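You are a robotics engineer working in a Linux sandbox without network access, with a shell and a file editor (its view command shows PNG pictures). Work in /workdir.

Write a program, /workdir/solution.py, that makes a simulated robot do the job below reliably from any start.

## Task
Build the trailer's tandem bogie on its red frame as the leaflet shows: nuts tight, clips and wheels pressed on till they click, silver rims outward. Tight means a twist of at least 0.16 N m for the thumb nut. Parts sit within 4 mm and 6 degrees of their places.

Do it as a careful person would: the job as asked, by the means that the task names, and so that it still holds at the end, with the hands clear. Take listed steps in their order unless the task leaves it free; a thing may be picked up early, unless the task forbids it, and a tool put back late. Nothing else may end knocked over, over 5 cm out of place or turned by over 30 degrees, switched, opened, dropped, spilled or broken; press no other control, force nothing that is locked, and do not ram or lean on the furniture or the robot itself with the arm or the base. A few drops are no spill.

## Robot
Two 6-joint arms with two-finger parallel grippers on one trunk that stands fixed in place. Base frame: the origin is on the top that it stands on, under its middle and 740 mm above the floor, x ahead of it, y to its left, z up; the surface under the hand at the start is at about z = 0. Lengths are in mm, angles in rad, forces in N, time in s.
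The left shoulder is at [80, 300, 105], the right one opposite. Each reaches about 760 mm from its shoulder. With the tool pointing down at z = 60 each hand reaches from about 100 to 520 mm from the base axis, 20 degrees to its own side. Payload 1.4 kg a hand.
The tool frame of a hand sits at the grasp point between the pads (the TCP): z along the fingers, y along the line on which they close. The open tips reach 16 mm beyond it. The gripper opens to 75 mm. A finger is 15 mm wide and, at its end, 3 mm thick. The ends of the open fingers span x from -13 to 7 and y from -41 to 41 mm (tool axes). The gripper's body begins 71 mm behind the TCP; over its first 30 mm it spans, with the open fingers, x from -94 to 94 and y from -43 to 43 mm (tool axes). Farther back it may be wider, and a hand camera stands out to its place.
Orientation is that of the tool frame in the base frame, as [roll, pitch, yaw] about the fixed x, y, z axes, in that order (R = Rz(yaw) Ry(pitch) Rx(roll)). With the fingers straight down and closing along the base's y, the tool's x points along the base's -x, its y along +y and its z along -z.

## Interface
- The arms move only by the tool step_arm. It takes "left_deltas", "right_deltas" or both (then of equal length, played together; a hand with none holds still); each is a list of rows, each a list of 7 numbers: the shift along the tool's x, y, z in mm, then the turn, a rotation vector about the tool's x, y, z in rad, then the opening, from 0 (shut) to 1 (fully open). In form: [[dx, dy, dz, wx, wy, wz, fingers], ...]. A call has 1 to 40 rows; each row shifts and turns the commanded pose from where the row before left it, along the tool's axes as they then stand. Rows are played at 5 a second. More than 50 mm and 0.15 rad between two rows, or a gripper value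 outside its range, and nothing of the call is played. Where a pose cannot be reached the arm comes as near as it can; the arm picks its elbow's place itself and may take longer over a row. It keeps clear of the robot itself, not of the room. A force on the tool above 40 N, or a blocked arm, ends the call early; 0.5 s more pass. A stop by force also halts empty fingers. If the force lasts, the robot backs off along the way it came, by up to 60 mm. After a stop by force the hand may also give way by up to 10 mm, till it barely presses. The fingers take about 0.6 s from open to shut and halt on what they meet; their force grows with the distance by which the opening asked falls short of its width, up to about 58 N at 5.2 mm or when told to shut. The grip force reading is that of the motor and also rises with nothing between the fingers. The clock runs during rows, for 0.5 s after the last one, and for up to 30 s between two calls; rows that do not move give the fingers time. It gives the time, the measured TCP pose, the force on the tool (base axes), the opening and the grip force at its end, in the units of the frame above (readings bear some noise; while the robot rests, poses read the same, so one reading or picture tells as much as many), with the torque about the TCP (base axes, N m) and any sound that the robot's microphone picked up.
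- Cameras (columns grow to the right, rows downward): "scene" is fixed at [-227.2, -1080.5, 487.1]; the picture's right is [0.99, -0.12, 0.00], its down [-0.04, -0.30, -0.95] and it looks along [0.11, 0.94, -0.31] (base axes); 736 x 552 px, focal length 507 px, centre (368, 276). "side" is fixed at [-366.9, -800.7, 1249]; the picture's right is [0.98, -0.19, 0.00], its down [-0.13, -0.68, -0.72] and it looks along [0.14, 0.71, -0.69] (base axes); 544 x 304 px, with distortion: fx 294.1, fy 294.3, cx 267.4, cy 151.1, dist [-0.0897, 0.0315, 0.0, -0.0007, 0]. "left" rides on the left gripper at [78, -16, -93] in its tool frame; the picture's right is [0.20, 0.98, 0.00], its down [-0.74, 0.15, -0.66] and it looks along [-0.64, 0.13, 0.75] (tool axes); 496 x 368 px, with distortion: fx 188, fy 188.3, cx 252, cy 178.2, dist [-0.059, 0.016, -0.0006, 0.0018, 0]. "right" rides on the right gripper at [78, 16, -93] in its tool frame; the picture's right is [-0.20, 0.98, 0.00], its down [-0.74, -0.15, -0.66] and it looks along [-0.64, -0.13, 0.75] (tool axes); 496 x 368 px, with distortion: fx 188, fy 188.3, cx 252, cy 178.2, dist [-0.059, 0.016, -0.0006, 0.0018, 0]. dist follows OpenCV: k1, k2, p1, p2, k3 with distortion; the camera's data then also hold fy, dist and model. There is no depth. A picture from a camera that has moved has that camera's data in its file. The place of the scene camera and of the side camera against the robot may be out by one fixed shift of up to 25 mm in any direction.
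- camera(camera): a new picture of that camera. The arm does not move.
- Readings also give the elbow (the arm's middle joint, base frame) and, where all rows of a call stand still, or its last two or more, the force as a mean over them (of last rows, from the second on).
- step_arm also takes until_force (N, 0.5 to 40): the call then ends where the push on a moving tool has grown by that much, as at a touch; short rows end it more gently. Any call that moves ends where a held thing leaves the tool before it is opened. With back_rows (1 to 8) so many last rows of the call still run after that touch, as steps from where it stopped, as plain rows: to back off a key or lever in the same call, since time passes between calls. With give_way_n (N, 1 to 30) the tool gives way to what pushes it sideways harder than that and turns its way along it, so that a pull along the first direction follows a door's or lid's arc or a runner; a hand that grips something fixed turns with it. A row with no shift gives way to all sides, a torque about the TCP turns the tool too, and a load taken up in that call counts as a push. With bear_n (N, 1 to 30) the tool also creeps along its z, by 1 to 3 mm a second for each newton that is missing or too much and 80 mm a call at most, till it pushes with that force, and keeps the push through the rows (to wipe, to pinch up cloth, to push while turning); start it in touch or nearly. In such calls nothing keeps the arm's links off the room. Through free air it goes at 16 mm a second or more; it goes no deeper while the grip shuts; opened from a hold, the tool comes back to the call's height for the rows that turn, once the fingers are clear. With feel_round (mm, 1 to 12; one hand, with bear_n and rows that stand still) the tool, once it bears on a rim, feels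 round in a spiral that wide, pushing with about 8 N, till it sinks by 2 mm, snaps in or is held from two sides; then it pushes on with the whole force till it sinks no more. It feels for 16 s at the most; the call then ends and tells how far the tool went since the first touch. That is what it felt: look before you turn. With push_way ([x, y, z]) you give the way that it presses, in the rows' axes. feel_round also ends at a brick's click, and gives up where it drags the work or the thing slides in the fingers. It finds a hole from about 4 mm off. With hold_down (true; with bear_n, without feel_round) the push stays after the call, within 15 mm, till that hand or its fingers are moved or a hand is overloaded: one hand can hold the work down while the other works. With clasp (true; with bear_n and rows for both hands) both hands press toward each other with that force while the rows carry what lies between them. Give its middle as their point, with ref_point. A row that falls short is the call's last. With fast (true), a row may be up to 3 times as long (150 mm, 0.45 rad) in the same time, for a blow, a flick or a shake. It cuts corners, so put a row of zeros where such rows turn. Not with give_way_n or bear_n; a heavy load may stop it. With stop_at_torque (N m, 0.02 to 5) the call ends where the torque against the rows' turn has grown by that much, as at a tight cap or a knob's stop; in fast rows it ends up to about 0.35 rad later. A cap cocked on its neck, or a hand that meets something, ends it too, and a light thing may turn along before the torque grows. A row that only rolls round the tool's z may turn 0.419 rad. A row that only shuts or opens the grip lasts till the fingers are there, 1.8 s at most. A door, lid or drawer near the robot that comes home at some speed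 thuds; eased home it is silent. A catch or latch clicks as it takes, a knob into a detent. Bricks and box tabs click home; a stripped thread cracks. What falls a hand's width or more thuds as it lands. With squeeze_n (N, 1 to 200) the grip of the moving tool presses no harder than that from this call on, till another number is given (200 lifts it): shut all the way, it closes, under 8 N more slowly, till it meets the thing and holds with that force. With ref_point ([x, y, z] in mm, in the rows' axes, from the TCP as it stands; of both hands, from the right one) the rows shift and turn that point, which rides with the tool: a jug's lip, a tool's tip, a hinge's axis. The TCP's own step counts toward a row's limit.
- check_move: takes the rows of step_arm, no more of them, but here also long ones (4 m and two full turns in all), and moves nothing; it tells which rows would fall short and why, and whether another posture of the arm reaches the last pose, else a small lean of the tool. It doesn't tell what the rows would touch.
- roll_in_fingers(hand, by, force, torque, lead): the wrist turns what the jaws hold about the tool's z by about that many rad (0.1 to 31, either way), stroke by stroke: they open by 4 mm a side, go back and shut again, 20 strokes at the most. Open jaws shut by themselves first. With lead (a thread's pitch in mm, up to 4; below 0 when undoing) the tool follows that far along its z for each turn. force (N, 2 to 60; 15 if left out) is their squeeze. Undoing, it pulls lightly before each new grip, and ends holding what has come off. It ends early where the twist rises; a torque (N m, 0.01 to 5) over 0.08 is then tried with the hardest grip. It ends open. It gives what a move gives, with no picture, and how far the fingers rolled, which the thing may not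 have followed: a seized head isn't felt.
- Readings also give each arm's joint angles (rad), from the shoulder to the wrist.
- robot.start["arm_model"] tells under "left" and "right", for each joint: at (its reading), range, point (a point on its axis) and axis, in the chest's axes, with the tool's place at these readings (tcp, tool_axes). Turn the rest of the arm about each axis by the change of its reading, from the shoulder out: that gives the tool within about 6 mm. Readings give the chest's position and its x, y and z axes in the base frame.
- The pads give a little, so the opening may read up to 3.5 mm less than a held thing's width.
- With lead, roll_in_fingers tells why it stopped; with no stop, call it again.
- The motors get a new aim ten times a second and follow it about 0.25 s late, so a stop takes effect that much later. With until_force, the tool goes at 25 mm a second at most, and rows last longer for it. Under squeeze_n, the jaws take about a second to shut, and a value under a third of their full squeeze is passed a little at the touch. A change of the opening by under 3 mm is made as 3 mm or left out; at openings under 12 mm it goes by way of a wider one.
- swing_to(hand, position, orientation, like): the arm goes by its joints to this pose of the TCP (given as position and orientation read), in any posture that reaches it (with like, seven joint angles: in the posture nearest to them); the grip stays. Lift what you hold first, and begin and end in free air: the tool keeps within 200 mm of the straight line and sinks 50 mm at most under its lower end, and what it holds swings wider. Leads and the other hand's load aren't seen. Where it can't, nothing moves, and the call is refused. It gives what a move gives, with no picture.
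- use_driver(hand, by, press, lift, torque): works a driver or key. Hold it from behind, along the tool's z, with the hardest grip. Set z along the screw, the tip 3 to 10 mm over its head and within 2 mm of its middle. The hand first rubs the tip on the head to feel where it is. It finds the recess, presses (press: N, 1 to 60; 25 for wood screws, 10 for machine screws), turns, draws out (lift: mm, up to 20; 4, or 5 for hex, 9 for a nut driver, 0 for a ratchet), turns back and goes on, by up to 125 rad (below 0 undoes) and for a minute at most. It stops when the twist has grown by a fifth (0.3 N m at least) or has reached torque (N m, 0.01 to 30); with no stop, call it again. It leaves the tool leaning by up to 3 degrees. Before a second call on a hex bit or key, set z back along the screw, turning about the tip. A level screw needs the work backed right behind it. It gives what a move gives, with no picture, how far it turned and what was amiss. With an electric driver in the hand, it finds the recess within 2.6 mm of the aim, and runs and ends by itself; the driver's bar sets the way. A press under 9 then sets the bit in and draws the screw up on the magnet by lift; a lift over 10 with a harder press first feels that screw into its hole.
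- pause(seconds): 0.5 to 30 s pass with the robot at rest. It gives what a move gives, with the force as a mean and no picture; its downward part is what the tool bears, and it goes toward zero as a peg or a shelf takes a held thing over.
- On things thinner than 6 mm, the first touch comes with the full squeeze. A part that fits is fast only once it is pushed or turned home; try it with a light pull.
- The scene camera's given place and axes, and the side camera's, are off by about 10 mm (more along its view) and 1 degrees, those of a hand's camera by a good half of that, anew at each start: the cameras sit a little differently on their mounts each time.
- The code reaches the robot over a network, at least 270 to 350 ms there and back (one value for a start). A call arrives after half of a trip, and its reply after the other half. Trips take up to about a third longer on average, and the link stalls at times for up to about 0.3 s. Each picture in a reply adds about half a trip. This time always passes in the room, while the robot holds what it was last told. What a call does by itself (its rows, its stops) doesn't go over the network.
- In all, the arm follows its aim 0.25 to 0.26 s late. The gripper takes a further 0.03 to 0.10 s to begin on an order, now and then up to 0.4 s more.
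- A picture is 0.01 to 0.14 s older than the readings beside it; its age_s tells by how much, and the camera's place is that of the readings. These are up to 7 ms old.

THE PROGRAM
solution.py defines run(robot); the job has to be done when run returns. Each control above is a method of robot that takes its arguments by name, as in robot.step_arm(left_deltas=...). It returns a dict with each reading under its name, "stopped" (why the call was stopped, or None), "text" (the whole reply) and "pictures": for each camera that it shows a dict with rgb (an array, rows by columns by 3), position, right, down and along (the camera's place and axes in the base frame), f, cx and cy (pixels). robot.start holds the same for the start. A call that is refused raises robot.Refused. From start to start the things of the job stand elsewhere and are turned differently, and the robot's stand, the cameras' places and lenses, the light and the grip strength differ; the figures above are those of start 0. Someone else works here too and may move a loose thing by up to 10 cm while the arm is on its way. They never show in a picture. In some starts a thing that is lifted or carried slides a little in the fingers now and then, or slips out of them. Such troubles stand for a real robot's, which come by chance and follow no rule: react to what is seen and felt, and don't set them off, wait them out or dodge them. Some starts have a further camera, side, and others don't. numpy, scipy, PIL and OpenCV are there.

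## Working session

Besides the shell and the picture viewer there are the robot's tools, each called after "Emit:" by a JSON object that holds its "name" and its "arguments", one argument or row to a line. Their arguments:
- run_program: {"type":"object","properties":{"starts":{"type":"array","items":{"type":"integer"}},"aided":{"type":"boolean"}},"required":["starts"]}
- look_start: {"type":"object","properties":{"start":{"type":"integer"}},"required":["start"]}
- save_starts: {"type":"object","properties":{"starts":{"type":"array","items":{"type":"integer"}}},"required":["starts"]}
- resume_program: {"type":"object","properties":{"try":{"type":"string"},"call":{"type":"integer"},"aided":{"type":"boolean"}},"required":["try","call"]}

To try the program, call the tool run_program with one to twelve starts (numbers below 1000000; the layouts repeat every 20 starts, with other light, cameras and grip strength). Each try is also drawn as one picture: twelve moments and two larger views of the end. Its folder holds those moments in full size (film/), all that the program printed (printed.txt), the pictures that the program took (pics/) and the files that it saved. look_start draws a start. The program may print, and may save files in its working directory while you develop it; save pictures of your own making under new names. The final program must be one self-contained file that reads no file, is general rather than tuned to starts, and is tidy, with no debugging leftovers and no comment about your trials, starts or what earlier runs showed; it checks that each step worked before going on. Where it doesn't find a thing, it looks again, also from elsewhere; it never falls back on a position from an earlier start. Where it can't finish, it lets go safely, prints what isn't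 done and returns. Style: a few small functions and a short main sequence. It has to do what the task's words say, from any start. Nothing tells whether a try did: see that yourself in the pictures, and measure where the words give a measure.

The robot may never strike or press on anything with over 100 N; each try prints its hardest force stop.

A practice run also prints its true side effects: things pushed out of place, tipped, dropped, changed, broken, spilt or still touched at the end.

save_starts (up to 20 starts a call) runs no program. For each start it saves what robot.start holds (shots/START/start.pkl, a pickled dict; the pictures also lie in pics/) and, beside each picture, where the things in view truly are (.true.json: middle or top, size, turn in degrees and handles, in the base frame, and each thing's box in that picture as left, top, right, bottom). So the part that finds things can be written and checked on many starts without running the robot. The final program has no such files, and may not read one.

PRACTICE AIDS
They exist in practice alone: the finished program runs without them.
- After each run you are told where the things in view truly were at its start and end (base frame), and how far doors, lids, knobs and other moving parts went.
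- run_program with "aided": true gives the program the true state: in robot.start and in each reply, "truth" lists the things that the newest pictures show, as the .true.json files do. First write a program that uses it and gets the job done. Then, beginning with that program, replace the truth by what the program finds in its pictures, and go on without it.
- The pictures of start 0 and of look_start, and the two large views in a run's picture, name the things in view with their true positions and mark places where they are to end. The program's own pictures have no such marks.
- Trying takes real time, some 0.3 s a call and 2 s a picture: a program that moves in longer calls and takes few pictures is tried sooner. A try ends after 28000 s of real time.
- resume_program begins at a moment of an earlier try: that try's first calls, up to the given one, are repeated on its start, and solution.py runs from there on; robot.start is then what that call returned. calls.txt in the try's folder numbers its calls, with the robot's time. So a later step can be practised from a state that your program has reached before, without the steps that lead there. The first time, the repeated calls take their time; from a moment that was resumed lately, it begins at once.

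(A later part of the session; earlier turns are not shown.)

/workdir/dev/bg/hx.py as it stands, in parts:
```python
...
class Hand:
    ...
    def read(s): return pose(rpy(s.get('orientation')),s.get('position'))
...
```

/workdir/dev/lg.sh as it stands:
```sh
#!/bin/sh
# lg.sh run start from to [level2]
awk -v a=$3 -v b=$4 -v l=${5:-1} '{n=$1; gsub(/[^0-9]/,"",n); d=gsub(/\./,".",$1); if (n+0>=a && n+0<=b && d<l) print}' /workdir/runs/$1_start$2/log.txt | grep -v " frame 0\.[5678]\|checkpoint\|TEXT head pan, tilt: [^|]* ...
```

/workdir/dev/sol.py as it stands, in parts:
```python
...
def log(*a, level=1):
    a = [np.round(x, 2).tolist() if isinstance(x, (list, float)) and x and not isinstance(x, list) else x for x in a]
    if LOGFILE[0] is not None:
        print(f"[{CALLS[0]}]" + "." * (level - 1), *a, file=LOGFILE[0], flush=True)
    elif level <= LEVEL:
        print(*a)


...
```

```bash
cd /workdir/dev; cat ../src/b_shapes.py | sed -n 95,229p; cat tr.py
```

```text
def frame_shape():
    solids = [(box((-55, 55), (-125, 125), (0, 8)), GREY)]
    solids += [(box((-34, 34), (y - 5.9, y + 5.9), (8, 23.5)), RED) for y in (-105.5, 0, 105.5)]
    for x in (-34, 34):
        solids += [(box((x - 4.9, x + 4.9), (-115, 115), (8, 25.8)), RED),
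                   (np.r_[box((x - 10, x + 10), (-34, 34), [25.8]), box((x - 10, x + 10), (-20, 20), [40])], RED),
                   (lathe((3, 40), (3, 69.2), sides=16) + x * X, ANY)]
        solids += [(box((x + 8 * s, x + 10 * s), (-20, 20), (40, 46.2)), RED) for s in (-1, 1)]
    return Shape(*solids)


def spring_shape():
    leaves = (27.5, -11, -7), (37, -7, -4), (48, -4, -1), (64, -1, 1)
    solids = [(box((-7, 7), (-y, y), z), DARK) for y, *z in leaves] + [(lathe((3.6, .9), (3.6, 1.05), sides=16), DARK)]
    for s in (-1, 1):
        solids.append((box((-7.3, 7.3), (24 * s, 27.5 * s), (-11, 1.3)), LIGHT))
        solids += [(np.r_[box((-7, 7), (5.75 * e, 8.25 * e), (1, 9)), box((-7, 7), (7.2 * e, 8.25 * e), [11.4])]
                    + 52.4 * s * Y, LIGHT) for e in (-1, 1)]
    return Shape(*solids)


def ring_shape(radius, half, hole, side, face, mirror):
    solids = [(lathe((radius, .05 - half), (radius, half - .05)), side)]
    for s in (-1, 1):
        solids += [(lathe((radius, s * (half - .1)), (radius, s * half)), face),
                   (lathe((hole, s * (half - .1)), (hole, s * (half + .3)), sides=16), DARK)]
    return Shape(*solids, mirror=mirror)


def axle_shape():
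    solids = [(box((-4.8, 4.8), (-4.8, 4.8), (-43, 43)), DARK)]
    for s in (-1, 1):
        solids += [(lathe((7, 43 * s), (16, 46 * s), (16, 59 * s)), LIGHT),
                   (lathe((3, 59 * s), (3, 86 * s), sides=12), GREY)]
    return Shape(*solids)


def clip_shape():
    legs = [(box((-7, 7), (9 * s, 12 * s), (-7.5, 4.5)), ORANGE) for s in (-1, 1)]
    return Shape((box((-7, 7), (-12, 12), (4.5, 7.5)), ORANGE), *legs)


def wheel_shape(*offsets):
    solids = [(lathe((32, -13), (40.6, -12.3), (43, -10), (43, 10), (40.6, 12.3), (32, 13), sides=40), DARK)]
    for s in (-1, 1):
        solids += [(lathe((21, 12 * s), (21, 13.3 * s)), ANY), (lathe((4, 12 * s), (4, 13.6 * s), sides=16), DARK)]
    shape = Shape(*[(corners + z * Z, paint) for z in offsets for corners, paint in solids])
    grooves = lathe(*[(43, z + 5.1 * k) for z in offsets for k in (-1.5, -.5, .5, 1.5)], sides=135)
    out = grooves * [1, 1, 0] / 43
    shape.edges = np.r_[shape.edges, np.c_[grooves, 2 * np.cross(Z, out), out, out, np.full(len(out), GROOVE)]]
    return shape


FINGER_RINGS = (16, 7, -4.4, 0, 2.8), (-11, 7.1, -28.5, .8, 7.5), (-56, 7, -68, 3.75, 26.5)
FINGER = np.array([box(x, (inner, outer), [z]) for z, *x, inner, outer in FINGER_RINGS])
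BODY_POINTS = np.concatenate([box(np.linspace(-94, 94, 9), np.linspace(-43, 43, 5), [-71]),
                              box([-102], (-20, 0, 20), [-58]),
                              box((-94, 100), (-40, -20, 0, 20, 40), [-115]),
                              lathe((40, -166), (40, -240), sides=8) - 44 * X])
PAD, TIP = np.array([1, 0, 12]), np.array([7, 0, 16])
WIDEST = 75


def finger_ring(z):
    """Points round a finger at some height. Its back counts as one straight slope."""
    inner, outer = (np.interp(-z, -FINGER[:, 0, 2], FINGER[:, k, 1]) for k in (0, 1))
    back = -4.4 - 1.17 * (16 - z)
    side = np.linspace(7, back, 5 if z > 15 else 3 if z > -15 else 5)
    return np.r_[box(side, [outer], [z]), box((7, back), [inner], [z]), [[back, (inner + outer) / 2, z]]]


FINGER_POINTS = np.concatenate([box((-1.5, 1.3, 4.2), [0], [16]), *map(finger_ring, np.r_[16:-15:-4.5, -18:-57:-7.5])])


def finger_points(opening):
    """Points on both fingers in the tool frame, for each opening."""
    one = FINGER_POINTS + np.multiply.outer(opening, Y / 2)[..., None, :]
    return np.concatenate([one, one * [1, -1, 1]], -2)


@cache
def hand_shape(opening):
    """The fingers in the tool frame, with the edges that stand free of the gripper's body."""
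    shape = Shape(*[((np.concatenate(FINGER[k:k + 2]) + opening / 2 * Y) * [1, s, 1], DARK) for k in (0, 1) for s in (-1, 1)])
    shape.edges = shape.edges[shape.edges[:, 2] > -42]
    return shape


class Kind:
    """One sort of part, about its own middle.

    A grip is (point between the pads, closing axis, width); the hand may come from any side of that axis,
    and the first grip is the one to mount it with. A part comes to its seat from "entry" mm away. "play" is how
    far the hand may stay above its planned height in picking, and how far the part may stop short of its seat."""

    def __init__(self, name, shape, paint, grips, seats, rests, flips, turns, entry, play):
        self.name, self.shape, self.paint, self.entry, self.play = name, shape, paint, entry, play
        self.seats, self.rests, self.round = np.array(seats), np.array(rests), turns > 2
        self.symmetries = np.concatenate([turn(Z, np.arange(turns) * 2 * np.pi / turns) @ F for F in (SAME, *flips)])
        self.widths = np.array([width for *_, width in grips for _ in (1, -1)], float)
        around = turn(Y, np.arange(APPROACHES) * 2 * np.pi / APPROACHES) @ shift(-PAD)
        self.grips = np.array([shift(point) @ ONTO[np.argmax(axis)] @ side @ around
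                               for point, axis, _ in grips for side in (SAME, turn(Z, np.pi))])
        fingers = apply(self.grips, finger_points(self.widths + 2)[:, None])
        self.usable = (shape.depth(fingers) < 0).all(-1)


SAME, FLIP, ON_X, ON_Y = np.eye(4), turn(X, np.pi), turn(Y, -np.pi / 2), turn(X, np.pi / 2)
ONTO = turn(Z, np.pi / 2), SAME, ON_Y
APPROACHES = 36
RAILS, AXLES, AXLE_HEIGHT = (-34, 34), (-52.4, 52.4), 57

FRAME = frame_shape()
SPRING = Kind("leaf spring", spring_shape(), DARK,
              [((0, 0, -3), X, 14), ((0, 0, -5), Z, 12)] + [((0, y, 9.2), Y, 16.5) for y in AXLES],
              [shift([x, 0, 51]) for x in RAILS], (SAME, ON_X, FLIP), [], 2, 38, (3, 9.5))
WASHER = Kind("washer", ring_shape(9, 4, 3.5, ANY, LIGHT, True), LIGHT, [((0, 0, 0), Y, 18)],
              [shift([x, 0, 56]) for x in RAILS], (SAME, ON_Y), [FLIP], 24, 27, (4, 6))
NUT = Kind("thumb nut", ring_shape(12.5, 5.4, 3.3, BRASS, BRASS, False), BRASS, [((0, 0, 0), Y, 25)],
           [shift([x, 0, 65.5]) for x in RAILS], (SAME, ON_Y), [FLIP], 24, 18, (4, 6.8))
AXLE = Kind("axle", axle_shape(), DARK, [((0, 0, 0), X, 10)],
            [shift([0, y, AXLE_HEIGHT]) @ turn(Z, np.pi / 2) @ ON_Y for y in AXLES], [ON_Y], [FLIP], 4, 21, (4, 4))
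CLIP = Kind("clip", clip_shape(), ORANGE, [((0, 0, 1), Y, 24), ((0, 0, 1), X, 14)],
            [shift([x, y, 60]) for x in RAILS for y in AXLES], (SAME, ON_X, ON_Y, FLIP), [], 2, 19, (4, 6))
WHEEL = Kind("wheel", wheel_shape(0), DARK, [((0, 25, 0), Z, 26)],
             [shift([72 * s, y, AXLE_HEIGHT]) @ turn(Z, s * np.pi / 2) @ ON_Y for s in (-1, 1) for y in AXLES],
             (ON_Y, SAME), [], 18, 40, (4, 8))
SPRING.usable[4:] &= SPRING.grips[4:, :, 2, 2] < .3
WHEEL.usable &= WHEEL.grips[..., 1, 2] < -.8
KINDS = SPRING, WASHER, NUT, AXLE, CLIP, WHEEL
CRADLE, CRADLED, CRADLE_FLOOR = Shape((box((-22, 22), (-40, 40), (0, 22)), ANY)), (-28.7, 28.7), 7
PAIR = copy(WHEEL)
PAIR.shape, PAIR.rests = wheel_shape(*CRADLED), WHEEL.rests[:1]
from runlab import *
run=sys.argv[1]; P=pics(run); last=None
for c in P:
    if int(sys.argv[2])<=c<=int(sys.argv[3]):
        d=pickle.load(open(P[c],'rb'))
        out=sorted((t['centre'],t['yaw'],t['tilt']) for t in d['truth'] or [] if sys.argv[4] in t['name'])
        if out!=last: print(c,d['side'],'held' if d['held'] else '',round(d['opening']),out)
        last=out
```

```bash
cd /workdir/dev; W=190 ./lg.sh 046 53 1170 1520 | grep -v " route\|choose\|load 0\|hover\|inspect\|gripped\|SEATED\|\] press " | cut -c1-190 | head -70; python tr.py 046_start53 1170 1530 "clip" | cut -c1-220 | tail -22
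```

```text
[1171] led in clip 1 (1-1.3j) 8.5 [0.3 -0.4 8.5] [1.3, 3.6, 10.2] (248.9,-122.0,72.3 yaw -88 z [-0.0, -0.07, -1.0])
[1189] led in clip 1 0 0.5 [-0.3 0.4 0.5] [-0.1, -0.8, 2.2] (248.7,-122.1,72.8 yaw -88 z [-0.0, -0.1, -0.99])
[1191] cheapest right 0.2 (249.6,-121.4,89.2 yaw -120 z [0.11, 0.19, -0.97])
[1208] TEXT heard: snap
[1208] pressed [-4.7 0.6 2.3] snap
[1245] led in clip 3 0 0.7 [-0.6 -0.2 0.7] [-0.5, 3.3, 0.3] (245.8,-51.3,72.9 yaw 92 z [-0.0, -0.2, -0.98])
[1247] cheapest left 0.2 (247.7,-57.4,89.2 yaw 120 z [0.11, -0.19, -0.97])
[1264] TEXT heard: snap, pop
[1264] pressed [-2.7 1.5 -1.5] snap, pop
[1266] POPPED 3
[1268] cheapest left 0.2 (247.6,-56.4,89.2 yaw 120 z [0.11, -0.19, -0.97])
[1284] TEXT stopped in row 9 (left hand): the force on the tool passed its limit at 40 N (the readings are from after the stop)
[1285] resync [-0.3 -0.5 1.2] 25.32
[1285] pressed [-2.6 0.7 -2. ] 
[1285] TROUBLE the clip isn't fast
[1288] cheapest left 0.2 (247.7,-56.5,89.2 yaw 120 z [0.11, -0.19, -0.97])
[1305] TEXT stopped in row 10 (left hand): the arm was blocked (hand on something outside)
[1306] resync [-0.3 -0.8 1.2] 24.85
[1306] pressed [-2.7 0. -1.8] 
[1306] TROUBLE the clip isn't fast
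[1347] led in clip 0 0 7.4 [-2.4 -1.8 7.4] [-4.1, -0.8, 6.6] (353.1,-119.7,71.7 yaw -88 z [-0.0, -0.03, -1.0])
[1357] led in clip 0 (1+1.3j) 0.5 [-0.9 -0.6 0.5] [3.0, 3.4, 4.0] (353.1,-119.7,71.7 yaw -88 z [-0.0, -0.03, -1.0])
[1359] cheapest right 0.2 (354.5,-117.7,89.2 yaw -120 z [0.11, 0.19, -0.97])
[1374] TEXT heard: snap
[1374] pressed [-3.9 -1.2 2.7] snap
[1395] drop inf 21.4 (290.0,50.0,7.5 yaw 140 z [0.0, 0.0, 1.0]) 0.0
[1447] led in clip 2 0 0.7 [0.2 -0.1 -0.2] [1.2, -1.6, 0.8] (349.8,-48.1,74.3 yaw 92 z [0.01, -0.38, -0.93])
[1449] cheapest right 1.7 (353.1,-53.6,89.2 yaw 150 z [0.19, -0.11, -0.97])
[1469] TEXT heard: pop, snap
[1469] pressed [-7.9 3.1 2.6] pop, snap
[1471] POPPED 2
[1472] cheapest right 1.2 (353.4,-55.0,89.2 yaw 135 z [0.16, -0.16, -0.97])
[1488] pressed [-6.1 6.1 2.6] 
[1488] TROUBLE the clip isn't fast
[1491] cheapest right 0.7 (353.9,-54.1,89.2 yaw 150 z [0.19, -0.11, -0.97])
[1508] pressed [-6.4 3.7 2.7] 
[1508] TROUBLE the clip isn't fast
[1516] shine 0.22 2.69 (250.2,-286.7,50.1 yaw -165 z [0.26, -0.96, -0.0])
1176 right held 23 [([253.0, -113.0, 80.0], -86.0, 4)]
1194 right  0 [([210.0, 77.0, 7.0], -3.0, 0), ([255.0, -112.0, 62.0], -86.0, 0), ([356.0, 284.0, 7.0], -9.0, 0)]
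1210 right  0 [([210.0, 77.0, 7.0], -3.0, 0), ([255.0, -112.0, 60.0], -86.0, 0), ([356.0, 284.0, 7.0], -9.0, 0)]
1213 left  75 [([210.0, 77.0, 7.0], -3.0, 0), ([255.0, -112.0, 60.0], -86.0, 0), ([356.0, 284.0, 7.0], -9.0, 0), ([457.0, 338.0, 7.0], -159.0, 0)]
1233 left held 23 [([210.0, 77.0, 7.0], -3.0, 0), ([255.0, -112.0, 60.0], -86.0, 0), ([356.0, 284.0, 7.0], -9.0, 0)]
1266 left  0 [([210.0, 77.0, 7.0], -3.0, 0), ([255.0, -112.0, 62.0], -87.0, 0), ([356.0, 284.0, 7.0], -9.0, 0)]
1288 left  0 [([210.0, 77.0, 7.0], -3.0, 0), ([255.0, -113.0, 62.0], -86.0, 0), ([356.0, 284.0, 7.0], -9.0, 0)]
1313 right  75 [([210.0, 77.0, 7.0], -3.0, 0), ([250.0, -44.0, 60.0], 93.0, 0), ([255.0, -113.0, 62.0], -86.0, 0)]
1334 right held 23 [([250.0, -44.0, 60.0], 93.0, 0), ([255.0, -113.0, 62.0], -86.0, 0), ([356.0, -104.0, 81.0], 93.0, 0)]
1362 right  0 [([250.0, -44.0, 60.0], 93.0, 0), ([255.0, -113.0, 62.0], -86.0, 0), ([356.0, 284.0, 7.0], -9.0, 0), ([359.0, -106.0, 62.0], 96.0, 0)]
1376 right  0 [([250.0, -44.0, 60.0], 93.0, 0), ([255.0, -113.0, 62.0], -86.0, 0), ([356.0, 284.0, 7.0], -9.0, 0), ([359.0, -105.0, 60.0], 95.0, 0)]
1398 left held 13 [([250.0, -44.0, 60.0], 93.0, 0), ([255.0, -113.0, 62.0], -86.0, 0), ([290.0, 63.0, 36.0], -38.0, 1), ([359.0, -105.0, 60.0], 95.0, 0)]
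1411 left  75 [([255.0, -113.0, 62.0], -86.0, 0), ([290.0, 62.0, 7.0], -40.0, 0), ([359.0, -105.0, 60.0], 95.0, 0)]
1414 left  75 [([250.0, -44.0, 60.0], 93.0, 0), ([255.0, -113.0, 62.0], -86.0, 0), ([290.0, 62.0, 7.0], -40.0, 0), ([359.0, -105.0, 60.0], 95.0, 0)]
1417 left  75 [([255.0, -113.0, 62.0], -86.0, 0), ([290.0, 62.0, 7.0], -40.0, 0), ([359.0, -105.0, 60.0], 95.0, 0)]
1436 left held 23 [([255.0, -113.0, 62.0], -86.0, 0), ([355.0, -36.0, 80.0], -88.0, 1), ([359.0, -105.0, 60.0], 95.0, 0)]
1453 right  0 [([255.0, -113.0, 62.0], -86.0, 0), ([354.0, -37.0, 62.0], -88.0, 0), ([359.0, -105.0, 60.0], 95.0, 0)]
1471 right  0 [([255.0, -112.0, 62.0], -86.0, 0), ([353.0, -37.0, 60.0], -86.0, 0), ([358.0, -102.0, 60.0], 94.0, 0)]
1491 right  0 [([255.0, -113.0, 62.0], -86.0, 0), ([353.0, -37.0, 60.0], -86.0, 0), ([358.0, -102.0, 60.0], 94.0, 0)]
1511 right  0 [([255.0, -113.0, 62.0], -85.0, 0), ([353.0, -37.0, 60.0], -86.0, 0), ([358.0, -102.0, 60.0], 94.0, 0)]
```

```bash
cd /workdir/dev; W=190 ./lg.sh 046 56 820 1110 | grep -v " route\|choose\|load 0\|hover\|inspect\|gripped\|SEATED" | cut -c1-190 | head -70; python tr.py 046_start56 820 1110 "clip" | cut -c1-220 | tail -12
```

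```text
[822] awkward 19.9 Grip(width=np.float64(24.0), mounts=True, slant=0)
[842] TEXT heard: pop
[847] drop inf 13.0 (190.0,0.0,7.5 yaw 0 z [0.0, 0.0, 1.0]) 0.0
[859] POPPED 2
[862] cheapest left 2.9 (427.0,3.3,89.3 yaw 120 z [0.15, -0.25, -0.96])
[876] press 22 [1. -0.1 2.8] [2.6, -1.7, 8.3]
[877] press 28 [1.2 -0. 3.2] [-4.3, 2.2, 2.5]
[878] press 33 [1.3 0.2 3.4] [-2.0, 1.5, 1.8]
[879] TEXT stopped in row 11 (left hand): the arm was blocked (hand on something outside)
[880] resync [0.3 0.1 0.6] 21.78
[880] press 37 [0.9 -0.3 3.5] [-0.6, 0.4, 1.3]
[881] TEXT stopped in row 9 (left hand): the arm was blocked (hand on something outside)
[882] resync [0.4 0. 1. ] 21.89
[882] press 44 [1. -0.5 3.8] [1.3, -0.2, 2.5]
[883] TEXT stopped in row 8 (left hand): the arm was blocked (hand on something outside)
[884] resync [0.1 -0.5 1.7] 21.06
[884] pressed [0.9 -0.3 4.3] 
[884] TROUBLE the clip isn't fast
[889] cheapest left 3.0 (427.2,2.9,89.3 yaw 120 z [0.15, -0.25, -0.96])
[905] press 22 [-0.8 0.6 3.1] [0.5, 0.0, 6.3]
[906] press 28 [-0.9 -0.2 3.3] [4.2, -2.8, 3.2]
[907] press 33 [-1. -0.9 2.8] [-2.7, 1.7, 0.2]
[908] press 37 [-1. -0.9 2.9] [-4.4, 1.8, -0.2]
[909] TEXT stopped in row 9 (left hand): the arm was blocked (hand on something outside)
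[910] resync [0.4 0.3 1.4] 23.36
[910] press 44 [-1.2 -1.1 3.2] [1.6, -1.1, 1.5]
[911] TEXT stopped in row 8 (left hand): the arm was blocked (hand on something outside)
[912] resync [0.7 0.3 1.5] 23.27
[912] pressed [-1.7 -1.5 3.2] 
[912] TROUBLE the clip isn't fast
[946] led in clip 3 0 1.0 [0.3 -0.1 1. ] [1.6, -1.3, 3.1] (320.6,8.7,72.8 yaw 89 z [-0.01, -0.23, -0.97])
[948] cheapest left 0.2 (322.6,4.3,89.2 yaw 120 z [0.11, -0.19, -0.97])
[964] press 22 [-0.3 0.1 2.4] [-0.2, -0.5, 5.7]
[965] press 28 [-0.3 -0.1 3. ] [-3.1, 3.1, -0.9]
[966] TEXT heard: snap
[966] pressed [-0.6 0.2 1.8] snap
[968] awkward 2.8 Grip(width=np.float64(29.0), mounts=False, slant=0.2617993877991494)
[985] drop inf 22.3 (190.0,0.0,7.5 yaw 60 z [0.0, 0.0, 1.0]) 1.0
[1036] led in clip 0 0 0.5 [0.7 0.7 0.5] [4.8, 2.0, 3.4] (424.6,-64.2,72.3 yaw -91 z [0.0, 0.15, -0.99])
[1038] cheapest right 0.5 (426.3,-60.3,89.2 yaw -120 z [0.11, 0.19, -0.97])
[1044] TROUBLE the hand is held up
[1046] cheapest right 1.8 (425.0,-60.1,89.2 yaw -90 z [0.0, 0.22, -0.97])
[1052] TROUBLE the hand is held up
[1054] cheapest right 2.0 (425.6,-61.4,89.3 yaw -105 z [0.08, 0.28, -0.96])
[1065] press 22 [-0.3 0. 0.6] [-2.1, -1.0, 3.2]
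[1066] press 28 [-0.2 0. 1. ] [-2.1, -1.5, 1.7]
[1067] press 33 [0. 0.2 1.2] [-5.2, -3.7, -2.9]
[1068] press 37 [0.6 0.3 1.2] [-3.7, -2.3, 0.3]
[1069] press 44 [0.6 0.2 1.1] [-2.0, -1.5, 1.7]
[1070] TEXT stopped in row 8 (right hand): the arm was blocked (hand on something outside)
[1071] resync [0. -0.1 1.2] 18.73
[1071] pressed [0.4 0.5 1.1] 
[1071] TROUBLE the clip isn't fast
[1074] cheapest right 0.7 (427.4,-61.2,89.2 yaw -150 z [0.19, 0.11, -0.97])
[1085] press 22 [0.3 0.8 1. ] [-1.0, 0.3, 1.0]
[1086] press 28 [0. 0.6 1.3] [-2.0, -0.8, -1.9]
[1087] press 33 [-0.3 0.4 1.5] [2.8, 2.2, 5.9]
[1088] press 37 [-0.4 0.4 0.9] [1.6, 0.6, 4.0]
[1089] press 44 [-0.4 0.3 0.9] [0.5, 0.3, 2.7]
[1090] TEXT stopped in row 9 (right hand): the arm was blocked (hand on something outside)
[1091] resync [0.3 0.1 1.1] 24.01
[1091] pressed [-0.3 0.4 1. ] 
[1091] TROUBLE the clip isn't fast
[1102] shine 0.3 1.13 (263.5,-239.9,51.2 yaw -7 z [-0.12, -0.99, 0.0])
[1107] shine 0.38 3.17 (270.5,-182.2,50.4 yaw -7 z [-0.12, -0.99, -0.0])
1004 right  75 [([185.0, -2.0, 7.0], -122.0, 0), ([318.0, 14.0, 60.0], 89.0, 0), ([319.0, -54.0, 60.0], 90.0, 0), ([423.0, 16.0, 60.0], -89.0, 0)]
1007 right  75 [([185.0, -2.0, 7.0], -122.0, 0), ([318.0, 14.0, 60.0], 89.0, 0), ([423.0, 16.0, 60.0], -89.0, 0)]
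1010 right  75 [([185.0, -2.0, 7.0], -122.0, 0), ([318.0, 14.0, 60.0], 89.0, 0), ([319.0, -54.0, 60.0], 90.0, 0), ([423.0, 16.0, 60.0], -89.0, 0)]
1013 right  38 [([185.0, -2.0, 7.0], -122.0, 0), ([318.0, 14.0, 60.0], 89.0, 0), ([423.0, 16.0, 60.0], -89.0, 0)]
1023 right held 23 [([318.0, 14.0, 60.0], 89.0, 0), ([421.0, -53.0, 81.0], -91.0, 0), ([423.0, 16.0, 60.0], -89.0, 0)]
1041 right  0 [([318.0, 14.0, 60.0], 89.0, 0), ([319.0, -54.0, 60.0], 90.0, 0), ([423.0, -52.0, 62.0], -91.0, 0), ([423.0, 16.0, 60.0], -89.0, 0)]
1048 right  0 [([318.0, 14.0, 60.0], 89.0, 0), ([423.0, -52.0, 62.0], -91.0, 0), ([423.0, 16.0, 60.0], -89.0, 0)]
1074 right  0 [([318.0, 14.0, 60.0], 89.0, 0), ([423.0, -52.0, 60.0], -91.0, 0), ([423.0, 16.0, 60.0], -89.0, 0)]
1076 right  0 [([318.0, 14.0, 60.0], 89.0, 0), ([319.0, -54.0, 60.0], 90.0, 0), ([423.0, -52.0, 60.0], -91.0, 0), ([423.0, 16.0, 60.0], -89.0, 0)]
1105 right  75 [([318.0, 14.0, 60.0], 89.0, 0), ([423.0, -52.0, 60.0], -91.0, 0), ([423.0, 16.0, 60.0], -89.0, 0)]
1107 right  75 [([318.0, 14.0, 60.0], 89.0, 0), ([319.0, -54.0, 60.0], 90.0, 0), ([423.0, -52.0, 60.0], -91.0, 0), ([423.0, 16.0, 60.0], -89.0, 0)]
1110 right  40 [([318.0, 14.0, 60.0], 89.0, 0), ([423.0, -52.0, 60.0], -91.0, 0), ([423.0, 16.0, 60.0], -89.0, 0)]
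```

```bash
cd /workdir/dev; W=190 ./lg.sh 046 56 690 862 | grep -v " route\|load 0\|\] press " | cut -c1-190 | head -50; python tr.py 046_start56 740 870 "clip" | cut -c1-220 | tail -14;  W=190 ./lg.sh 046 56 1038 1053 3 | cut -c1-150
```

```text
[693] inspect clip right (193.2,-0.1,6.0 yaw 58 z [0.0, 0.0, 1.0]) 0.79 [1.4 0.3 -1.5]
[693] choose clip [[7.9, 5.6, 5.3, 8.0], [60.0, 60.0, 60.0, 60.0], [29.4, 9.9, 7.6, 11.6], [13.1, 12.9, 60.0, 60.0]] stops 0 [0. 0. 0. 0.] 0 1
[696] hover clip 0.77 [-0.2 0.3 -0.4] [-0.2 -0. -1. ] (193.7,0.8,19.0 yaw -122 z [-0.0, -0.0, -1.0])
[703] gripped -0.8 23.4 [0.6 0. 0.1]
[721] led in clip 1 0 -0.2 [1. 1.1 -0.2] [1.8, 1.9, 3.0] (320.3,-60.0,73.5 yaw -91 z [-0.0, 0.03, -1.0])
[723] cheapest right 0.2 (322.0,-58.3,89.2 yaw -135 z [0.16, 0.16, -0.97])
[741] TEXT heard: snap
[741] pressed [0.1 -0.2 1.4] snap
[743] SEATED clip 1 (0.82, [1.0, 1.0, -1.0]) (0.52, [-0.0, -0.0, 6.0])
[743] choose clip [[60.0, 60.0, 60.0], [29.2, 7.5, 8.5], [12.9, 60.0, 60.0]] stops 0 [0. 0. 0.] 1 2
[752] inspect clip left (266.4,212.9,6.1 yaw 137 z [0.0, -0.0, 1.0]) 0.68 [-0.6 0.4 0. ]
[752] choose clip [[60.0, 60.0, 60.0], [29.2, 7.4, 8.4], [12.6, 60.0, 60.0]] stops 0 [0. 0. 0.] 1 2
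[756] hover clip 0.63 [0.6 -0.4 0. ] [0.1 -0. 0.1] (264.1,215.0,18.7 yaw 137 z [0.25, -0.23, -0.94])
[763] gripped 0.4 23.1 [1.6 0. 0.2]
[779] led in clip 2 0 8.7 [1.4 -0.7 8.7] [-5.0, 3.5, 0.2] (425.3,7.4,74.1 yaw 89 z [-0.01, -0.39, -0.92])
[794] led in clip 2 (1+1.3j) 0.4 [0.6 0. 0.4] [1.3, -0.9, 3.5] (425.3,7.4,74.1 yaw 89 z [-0.01, -0.39, -0.92])
[796] cheapest left 2.9 (427.0,3.2,89.3 yaw 120 z [0.15, -0.25, -0.96])
[813] TEXT heard: snap
[813] pressed [0.9 0.1 2.5] snap
[815] SEATED clip 2 (0.9, [0.0, -0.0, -0.0]) (0.4, [-0.0, 0.0, 6.0])
[815] choose clip [[60.0, 60.0], [12.4, 60.0]] stops 0 [0. 0.] 1 0
[822] inspect clip left (667.9,326.9,7.9 yaw -139 z [0.25, 0.01, 0.97]) 0.49 [-5.9 0.4 -0.1]
[822] choose clip [[60.0, 60.0], [60.0, 60.0]] stops 720 [0. 0.] 0 0
[822] awkward 19.9 Grip(width=np.float64(24.0), mounts=True, slant=0)
[831] inspect clip left (431.6,76.8,7.3 yaw -91 z [0.0, 0.0, 1.0]) 0.69 [-1. 0.3 1.7]
[831] choose clip [[44.0, 36.6], [60.0, 60.0]] stops 720 [0. 0.] 0 3
[840] hover clip 0.44 [-0.6 -0.7 -0.4] [0. -0.1 -0.2] (430.5,76.8,20.3 yaw 179 z [0.17, -0.0, -0.98])
[842] TEXT heard: pop
[847] gripped -0.5 13.3 [0.2 0. -0.4]
[847] drop inf 13.0 (190.0,0.0,7.5 yaw 0 z [0.0, 0.0, 1.0]) 0.0
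[859] POPPED 2
[860] SEATED clip 2 (0.0, [0.0, 0.0, 0.0]) (0.0, [0.0, 0.0, 3.0]) (0.0, [0.0, 0.0, 6.0]) (0.0, [0.0, 0.0, 12.0])
[862] SEATED clip 2 (0.74, [-0.0, 1.0, -1.0]) (0.37, [-0.0, -0.0, 3.0]) (0.34, [-0.0, -1.0, 7.0]) (0.03, [-0.0, 0.0, 12.0])
[862] cheapest left 2.9 (427.0,3.3,89.3 yaw 120 z [0.15, -0.25, -0.96])
743 right  0 [([260.0, 217.0, 7.0], -41.0, 0), ([318.0, -53.0, 60.0], 90.0, 0), ([427.0, 84.0, 7.0], -89.0, 0)]
746 left  75 [([260.0, 217.0, 7.0], -41.0, 0), ([427.0, 84.0, 7.0], -89.0, 0), ([663.0, 338.0, 7.0], 14.0, 0)]
749 left  75 [([260.0, 217.0, 7.0], -41.0, 0), ([318.0, -53.0, 60.0], 90.0, 0), ([427.0, 84.0, 7.0], -89.0, 0)]
756 left  38 [([260.0, 217.0, 7.0], -41.0, 0), ([427.0, 84.0, 7.0], -89.0, 0), ([663.0, 338.0, 7.0], 14.0, 0)]
768 left held 23 [([318.0, -53.0, 60.0], 90.0, 0), ([423.0, 15.0, 80.0], -90.0, 0), ([427.0, 84.0, 7.0], -89.0, 0)]
799 left  0 [([318.0, -53.0, 60.0], 90.0, 0), ([422.0, 14.0, 62.0], -88.0, 0), ([427.0, 84.0, 7.0], -89.0, 0)]
815 left  0 [([319.0, -53.0, 60.0], 90.0, 0), ([422.0, 14.0, 60.0], -88.0, 0), ([427.0, 84.0, 7.0], -89.0, 0)]
817 left  74 [([422.0, 14.0, 60.0], -88.0, 0), ([427.0, 84.0, 7.0], -89.0, 0), ([663.0, 338.0, 7.0], 14.0, 0)]
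825 left  74 [([319.0, -53.0, 60.0], 90.0, 0), ([422.0, 14.0, 60.0], -88.0, 0), ([427.0, 84.0, 7.0], -89.0, 0)]
831 left  74 [([422.0, 14.0, 60.0], -88.0, 0), ([427.0, 84.0, 7.0], -89.0, 0), ([663.0, 338.0, 7.0], 14.0, 0)]
850 left held 13 [([191.0, 1.0, 29.0], -179.0, 0), ([318.0, -54.0, 60.0], 90.0, 0), ([422.0, 17.0, 61.0], -88.0, 8)]
860 left  28 [([189.0, 3.0, 7.0], -179.0, 0), ([318.0, -54.0, 60.0], 90.0, 0), ([422.0, 17.0, 61.0], -88.0, 8)]
[1038] cheapest right 0.5 (426.3,-60.3,89.2 yaw -120 z [0.11, 0.19, -0.97])
[1039]. route 0.5
[1040]. arrived 7
[1044] TROUBLE the hand is held up
[1046] SEATED clip 0 (0.46, [-0.0, 0.0, 0.0]) (0.76, [0.0, 1.0, 3.0]) (0.71, [-1.0, 0.0, 5.0]) (0.4, [-0.0, -0.0, 11.0])
[1046] cheapest right 1.8 (425.0,-60.1,89.2 yaw -90 z [0.0, 0.22, -0.97])
[1046]. route 0.4
[1047]. arrived 6
[1052] TROUBLE the hand is held up
```

```bash
cd /workdir/dev; grep "^\[10\(39\|4[0-9]\|5[0-2]\)\]" ../runs/046_start56/log.txt | cut -c1-220; grep "^\[1\(0[89]\|1[0-3]\)\]" ../runs/046_start56/log.txt | cut -c1-200;  cat debug.py | head -70; python runlab.py 046_start53 408:1:3 410:1:3 421:1:3 596:1:3 401:1:3 245:1:3
```

```text
[1039]... play right [0.38, 0.64, 1.02, 0.46, 0.29, 0.4] [nan, -0.42, -0.96, -0.09, nan, nan] [-1.  1. -1.  1. -1. -1.]
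[1039]. route 0.5
[1040]... play right [0.38, 0.64, 1.02, 0.46, 0.29, 0.4] [nan, nan, nan, nan, nan, nan] [ 1. -1.  1. -1.  1.  1.]
[1040]. arrived 7
[1041] frame 0.73 [ 0.5 -0.4  0.3] [ 0.1 -0.1 -0.1]
[1042]... play right [0.38, 0.76, 1.09, 0.54, 0.29, 0.42] [nan, 2.77, 3.41, 1.73, nan, 0.64] [-1. -1.  1. -1.  1.  1.]
[1043]... play right [0.38, 0.76, 1.14, 0.54, 0.29, 0.42] [nan, nan, 2.01, nan, nan, nan] [-1.  1.  1.  1. -1. -1.]
[1044]... play right [0.38, 0.76, 1.05, 0.5, 0.29, 0.42] [nan, nan, -1.36, -0.45, nan, nan] [ 1.  1. -1.  1.  1. -1.]
[1044] TROUBLE the hand is held up
[1045] checkpoint clip cpu 207 t 2002 at 16:27 rss 413
[1046] frame 0.75 [ 0.   0.  -0.2] [-0.  -0.1  0. ]
[1046] SEATED clip 0 (0.46, [-0.0, 0.0, 0.0]) (0.76, [0.0, 1.0, 3.0]) (0.71, [-1.0, 0.0, 5.0]) (0.4, [-0.0, -0.0, 11.0])
[1046] cheapest right 1.8 (425.0,-60.1,89.2 yaw -90 z [0.0, 0.22, -0.97])
[1046]. route 0.4
[1047]... play right [0.38, 0.76, 1.05, 0.5, 0.29, 0.42] [nan, nan, nan, nan, nan, nan] [ 1. -1.  1. -1.  1.  1.]
[1047]. arrived 6
[1048] frame 0.76 [-0.2  0.7  0.6] [ 0.2 -0.1  0.1]
[1049]... play right [0.38, 0.87, 1.11, 0.5, 0.29, 0.42] [nan, 2.36, 2.14, nan, nan, nan] [ 1. -1.  1. -1. -1.  1.]
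[1050]... play right [0.38, 0.97, 1.11, 0.5, 0.29, 0.42] [nan, 2.16, nan, nan, nan, nan] [-1. -1.  1. -1. -1.  1.]
[1051]... play right [0.38, 0.97, 1.11, 0.5, 0.29, 0.42] [nan, nan, nan, nan, nan, nan] [-1.  1.  1. -1.  1. -1.]
[1052]... play right [0.38, 0.97, 1.02, 0.46, 0.29, 0.42] [nan, nan, -1.5, -0.33, nan, nan] [-1. -1. -1.  1. -1. -1.]
[1052] TROUBLE the hand is held up
[108]... play left [0.27, 0.67, 0.59, 0.54, 0.47, 0.33] [nan, 0.25, 1.37, 0.73, nan, nan] [ 1.  1. -1.  1.  1.  1.]
[108]. route 1.5
[109]... play left [0.27, 0.67, 0.58, 0.52, 0.47, 0.33] [nan, nan, 0.38, 0.39, nan, nan] [-1. -1.  1. -1. -1. -1.]
[109]. arrived 8
[110]... play left [0.27, 0.67, 0.58, 0.48, 0.47, 0.33] [nan, nan, nan, -0.3, nan, nan] [-1. -1. -1.  1. -1. -1.]
[111]... play left [0.27, 0.77, 0.58, 0.48, 0.47, 0.33] [nan, 1.93, nan, nan, nan, nan] [-1. -1.  1. -1. -1.  1.]
[112]... play left [0.27, 0.77, 0.58, 0.48, 0.47, 0.33] [nan, nan, nan, nan, nan, nan] [-1.  1.  1. -1.  1. -1.]
[113]... play left [0.27, 0.71, 0.62, 0.48, 0.47, 0.33] [nan, -0.37, 1.07, nan, nan, nan] [-1.  1.  1.  1.  1.  1.]
[113] TROUBLE the hand is held up


import resource, os, pickle, time, json, traceback
np.set_printoptions(precision=1, suppress=True, linewidth=200)
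LEVEL = 1
CALLS = [0]
LOGFILE = [None]
PICS = [0]
CONFIG = json.load(open("/workdir/dev/config.json"))


def log(*a, level=1):
    a = [np.round(x, 2).tolist() if isinstance(x, (list, float)) and x and not isinstance(x, list) else x for x in a]
    if LOGFILE[0] is not None:
        print(f"[{CALLS[0]}]" + "." * (level - 1), *a, file=LOGFILE[0], flush=True)
    elif level <= LEVEL:
        print(*a)


def show(T):
    return f"({T[0, 3]:.1f},{T[1, 3]:.1f},{T[2, 3]:.1f} yaw {np.degrees(np.arctan2(T[1, 0], T[0, 0])):.0f} z {T[:3, 2].round(2).tolist()})"


def keep_picture(arm, reply):
    pic = dict(reply["pictures"][arm.side]); pic["rgb"] = cv2.imencode(".png", np.ascontiguousarray(pic["rgb"]))[1]
    b = BENCH[0]
    state = None if b is None else (b.frame, [(p.kind.name, p.pose, p.seat) for p in b.parts if p is not arm.part])
    pickle.dump(dict(call=CALLS[0], side=arm.side, pic=pic, q=arm.q, opening=arm.opening, errors=arm.errors, mount=arm.mount, wood=arm.wood[-30:],
                     held=(arm.part.kind.name, arm.held) if arm.part else None, state=state, truth=reply.get("truth")), open(f"v{CALLS[0]}.pkl", "wb"))


class Counting:
    def __init__(self, robot):
        self.robot, self.start, self.Refused = robot, robot.start, robot.Refused

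    def __getattr__(self, name):
        def call(**kw):
            CALLS[0] += 1
            r = getattr(self.robot, name)(**kw)
            ex = [l for l in r["text"].split("\n") if l.strip() and not l.startswith(("left_", "right_", "t:", "chest", "head pan", "stops so far")) and "joints allow" not in l]
            if ex and name != "camera" or r.get("heard"): log("TEXT", " | ".join(ex)[:220])
            CLOCK[0] = r.get("t", CLOCK[0])
            return r
        return call


BENCH = [None]
CLOCK = [0]
TROUBLES = [0]


def troubled():
    TROUBLES[0] += 1
    if TROUBLES[0] > CONFIG.get("troubles", 1e9): raise KeyboardInterrupt


class Saver(pickle.Pickler):
    def persistent_id(self, o):
        if isinstance(o, Counting): return "robot"
        if isinstance(o, Kind): return "K" + o.name
        if isinstance(o, Shape): return "S" + next(k.name for k in KINDS if k.shape is o)
        if isinstance(o, type) and o in (Bench, Arm, Part, Grip): return "C" + o.__name__
        if isinstance(o, Grip): return ("G", float(o.width), bool(o.mounts), float(o.slant))


def load_state(f, robot):
    class Loader(pickle.Unpickler):
        def persistent_load(self, i):
            if i == "robot": return robot
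            if i[0] == "G": return Grip(*i[1:])
```

View /workdir/dev/v.png

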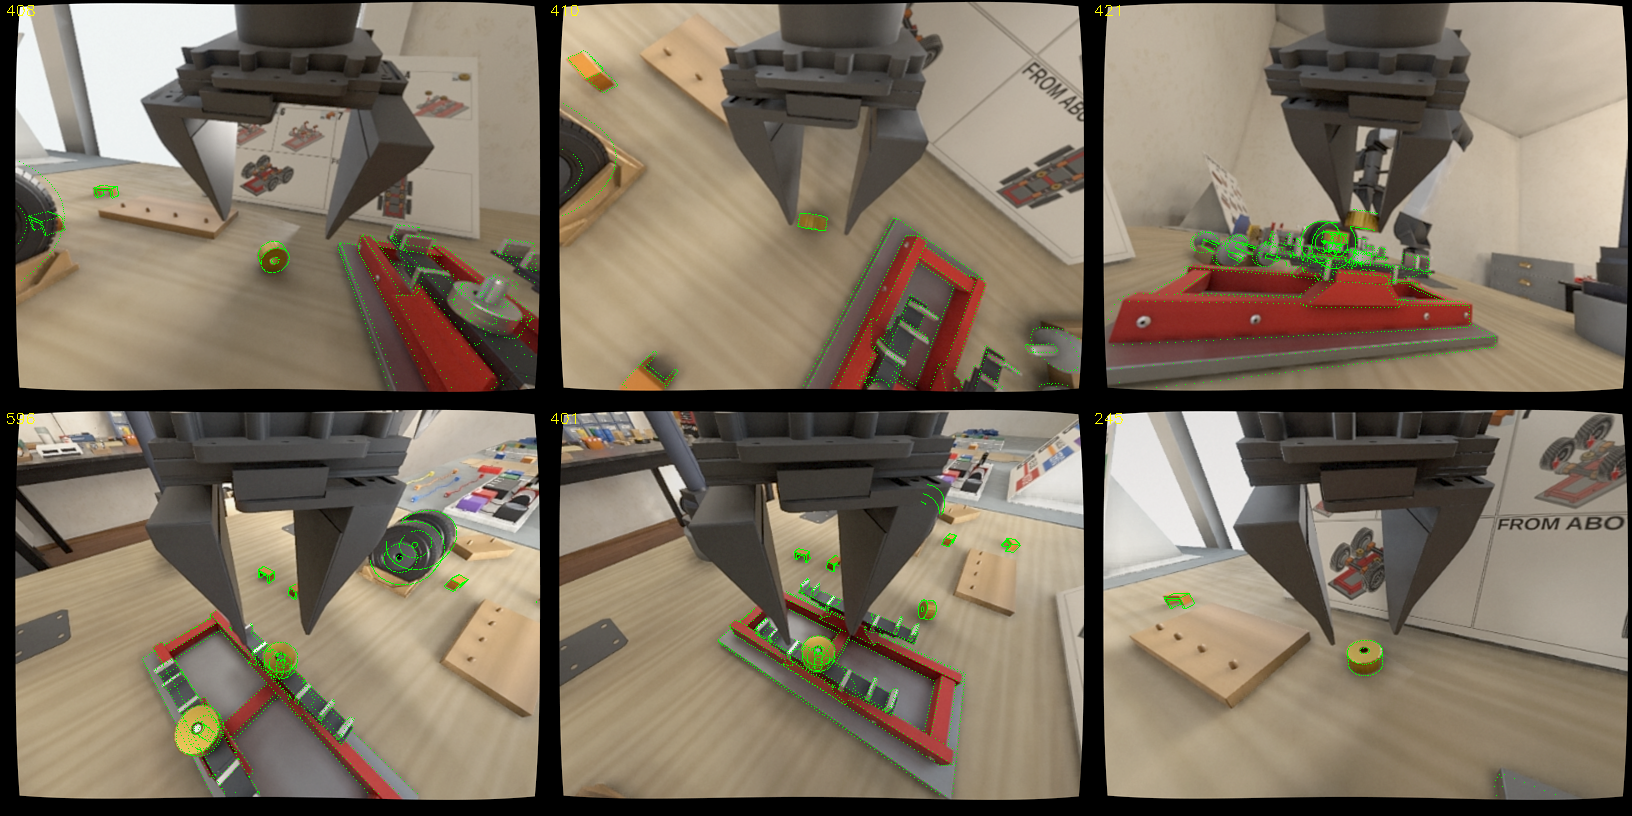

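```bash
cd /workdir/dev; cat > /tmp/t.py <<'E'
import glob,re,numpy as np
M=[];N=[]
for f in glob.glob('/workdir/runs/04[456]_start*/log.txt'):
    L=open(f).read().split('\n')
    for i,l in enumerate(L):
        m=re.match(r'\[(\d+)\]\. settle (\d+) \[(.*?)\] \[(.*?)\]',l)
        if m:
            v=np.array(m[3].split(),float); M.append((int(m[2]),np.linalg.norm(v),f.split('/')[3],int(m[1])))
        m=re.match(r'\[(\d+)\] led in thumb nut \d (\S+) (\S+)',l)
        if m and float(m[3])<6.8: N.append(float(m[3]))
t=np.array([m[0] for m in M]); g=np.array([m[1] for m in M])
print(len(M),np.bincount(t)); 
for k in (2,5): print(k,np.percentile(g[t==k],[50,75,90,97,100]).round(1),(g[t==k]>3).sum())
from collections import Counter
print(Counter(m[2] for m in M if m[0]==5 and m[1]>2.5).most_common())
print(sorted(N))
E
python /tmp/t.py
```

```text
2654 [576 481 765 180 116 536]
2 [ 1.3  1.9  2.8  4.3 12. ] 64
5 [ 1.8  2.9  4.1  6.5 14.6] 121
[('045_start51', 26), ('045_start57', 15), ('045_start52', 13), ('044_start68', 13), ('044_start48', 12), ('044_start51', 12), ('046_start53', 12), ('045_start41', 9), ('044_start49', 8), ('044_start74', 7), ('045_start45', 6), ('045_start44', 6), ('045_start50', 4), ('046_start56', 4), ('045_start43', 4), ('044_start46', 4), ('044_start62', 3), ('045_start55', 3), ('045_start47', 3), ('044_start45', 2), ('044_start43', 1)]
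[0.4, 2.4, 3.2, 3.6, 4.0, 4.0, 4.2, 4.5, 4.5, 4.6, 4.6, 4.6, 4.6, 4.8, 4.8, 4.9, 4.9, 4.9, 4.9, 5.0, 5.0, 5.0, 5.2, 5.2, 5.2, 5.3, 5.3, 5.3, 5.3, 5.4, 5.4, 5.5, 5.6, 5.6, 5.7, 5.8, 5.8, 6.2, 6.2, 6.6]
```

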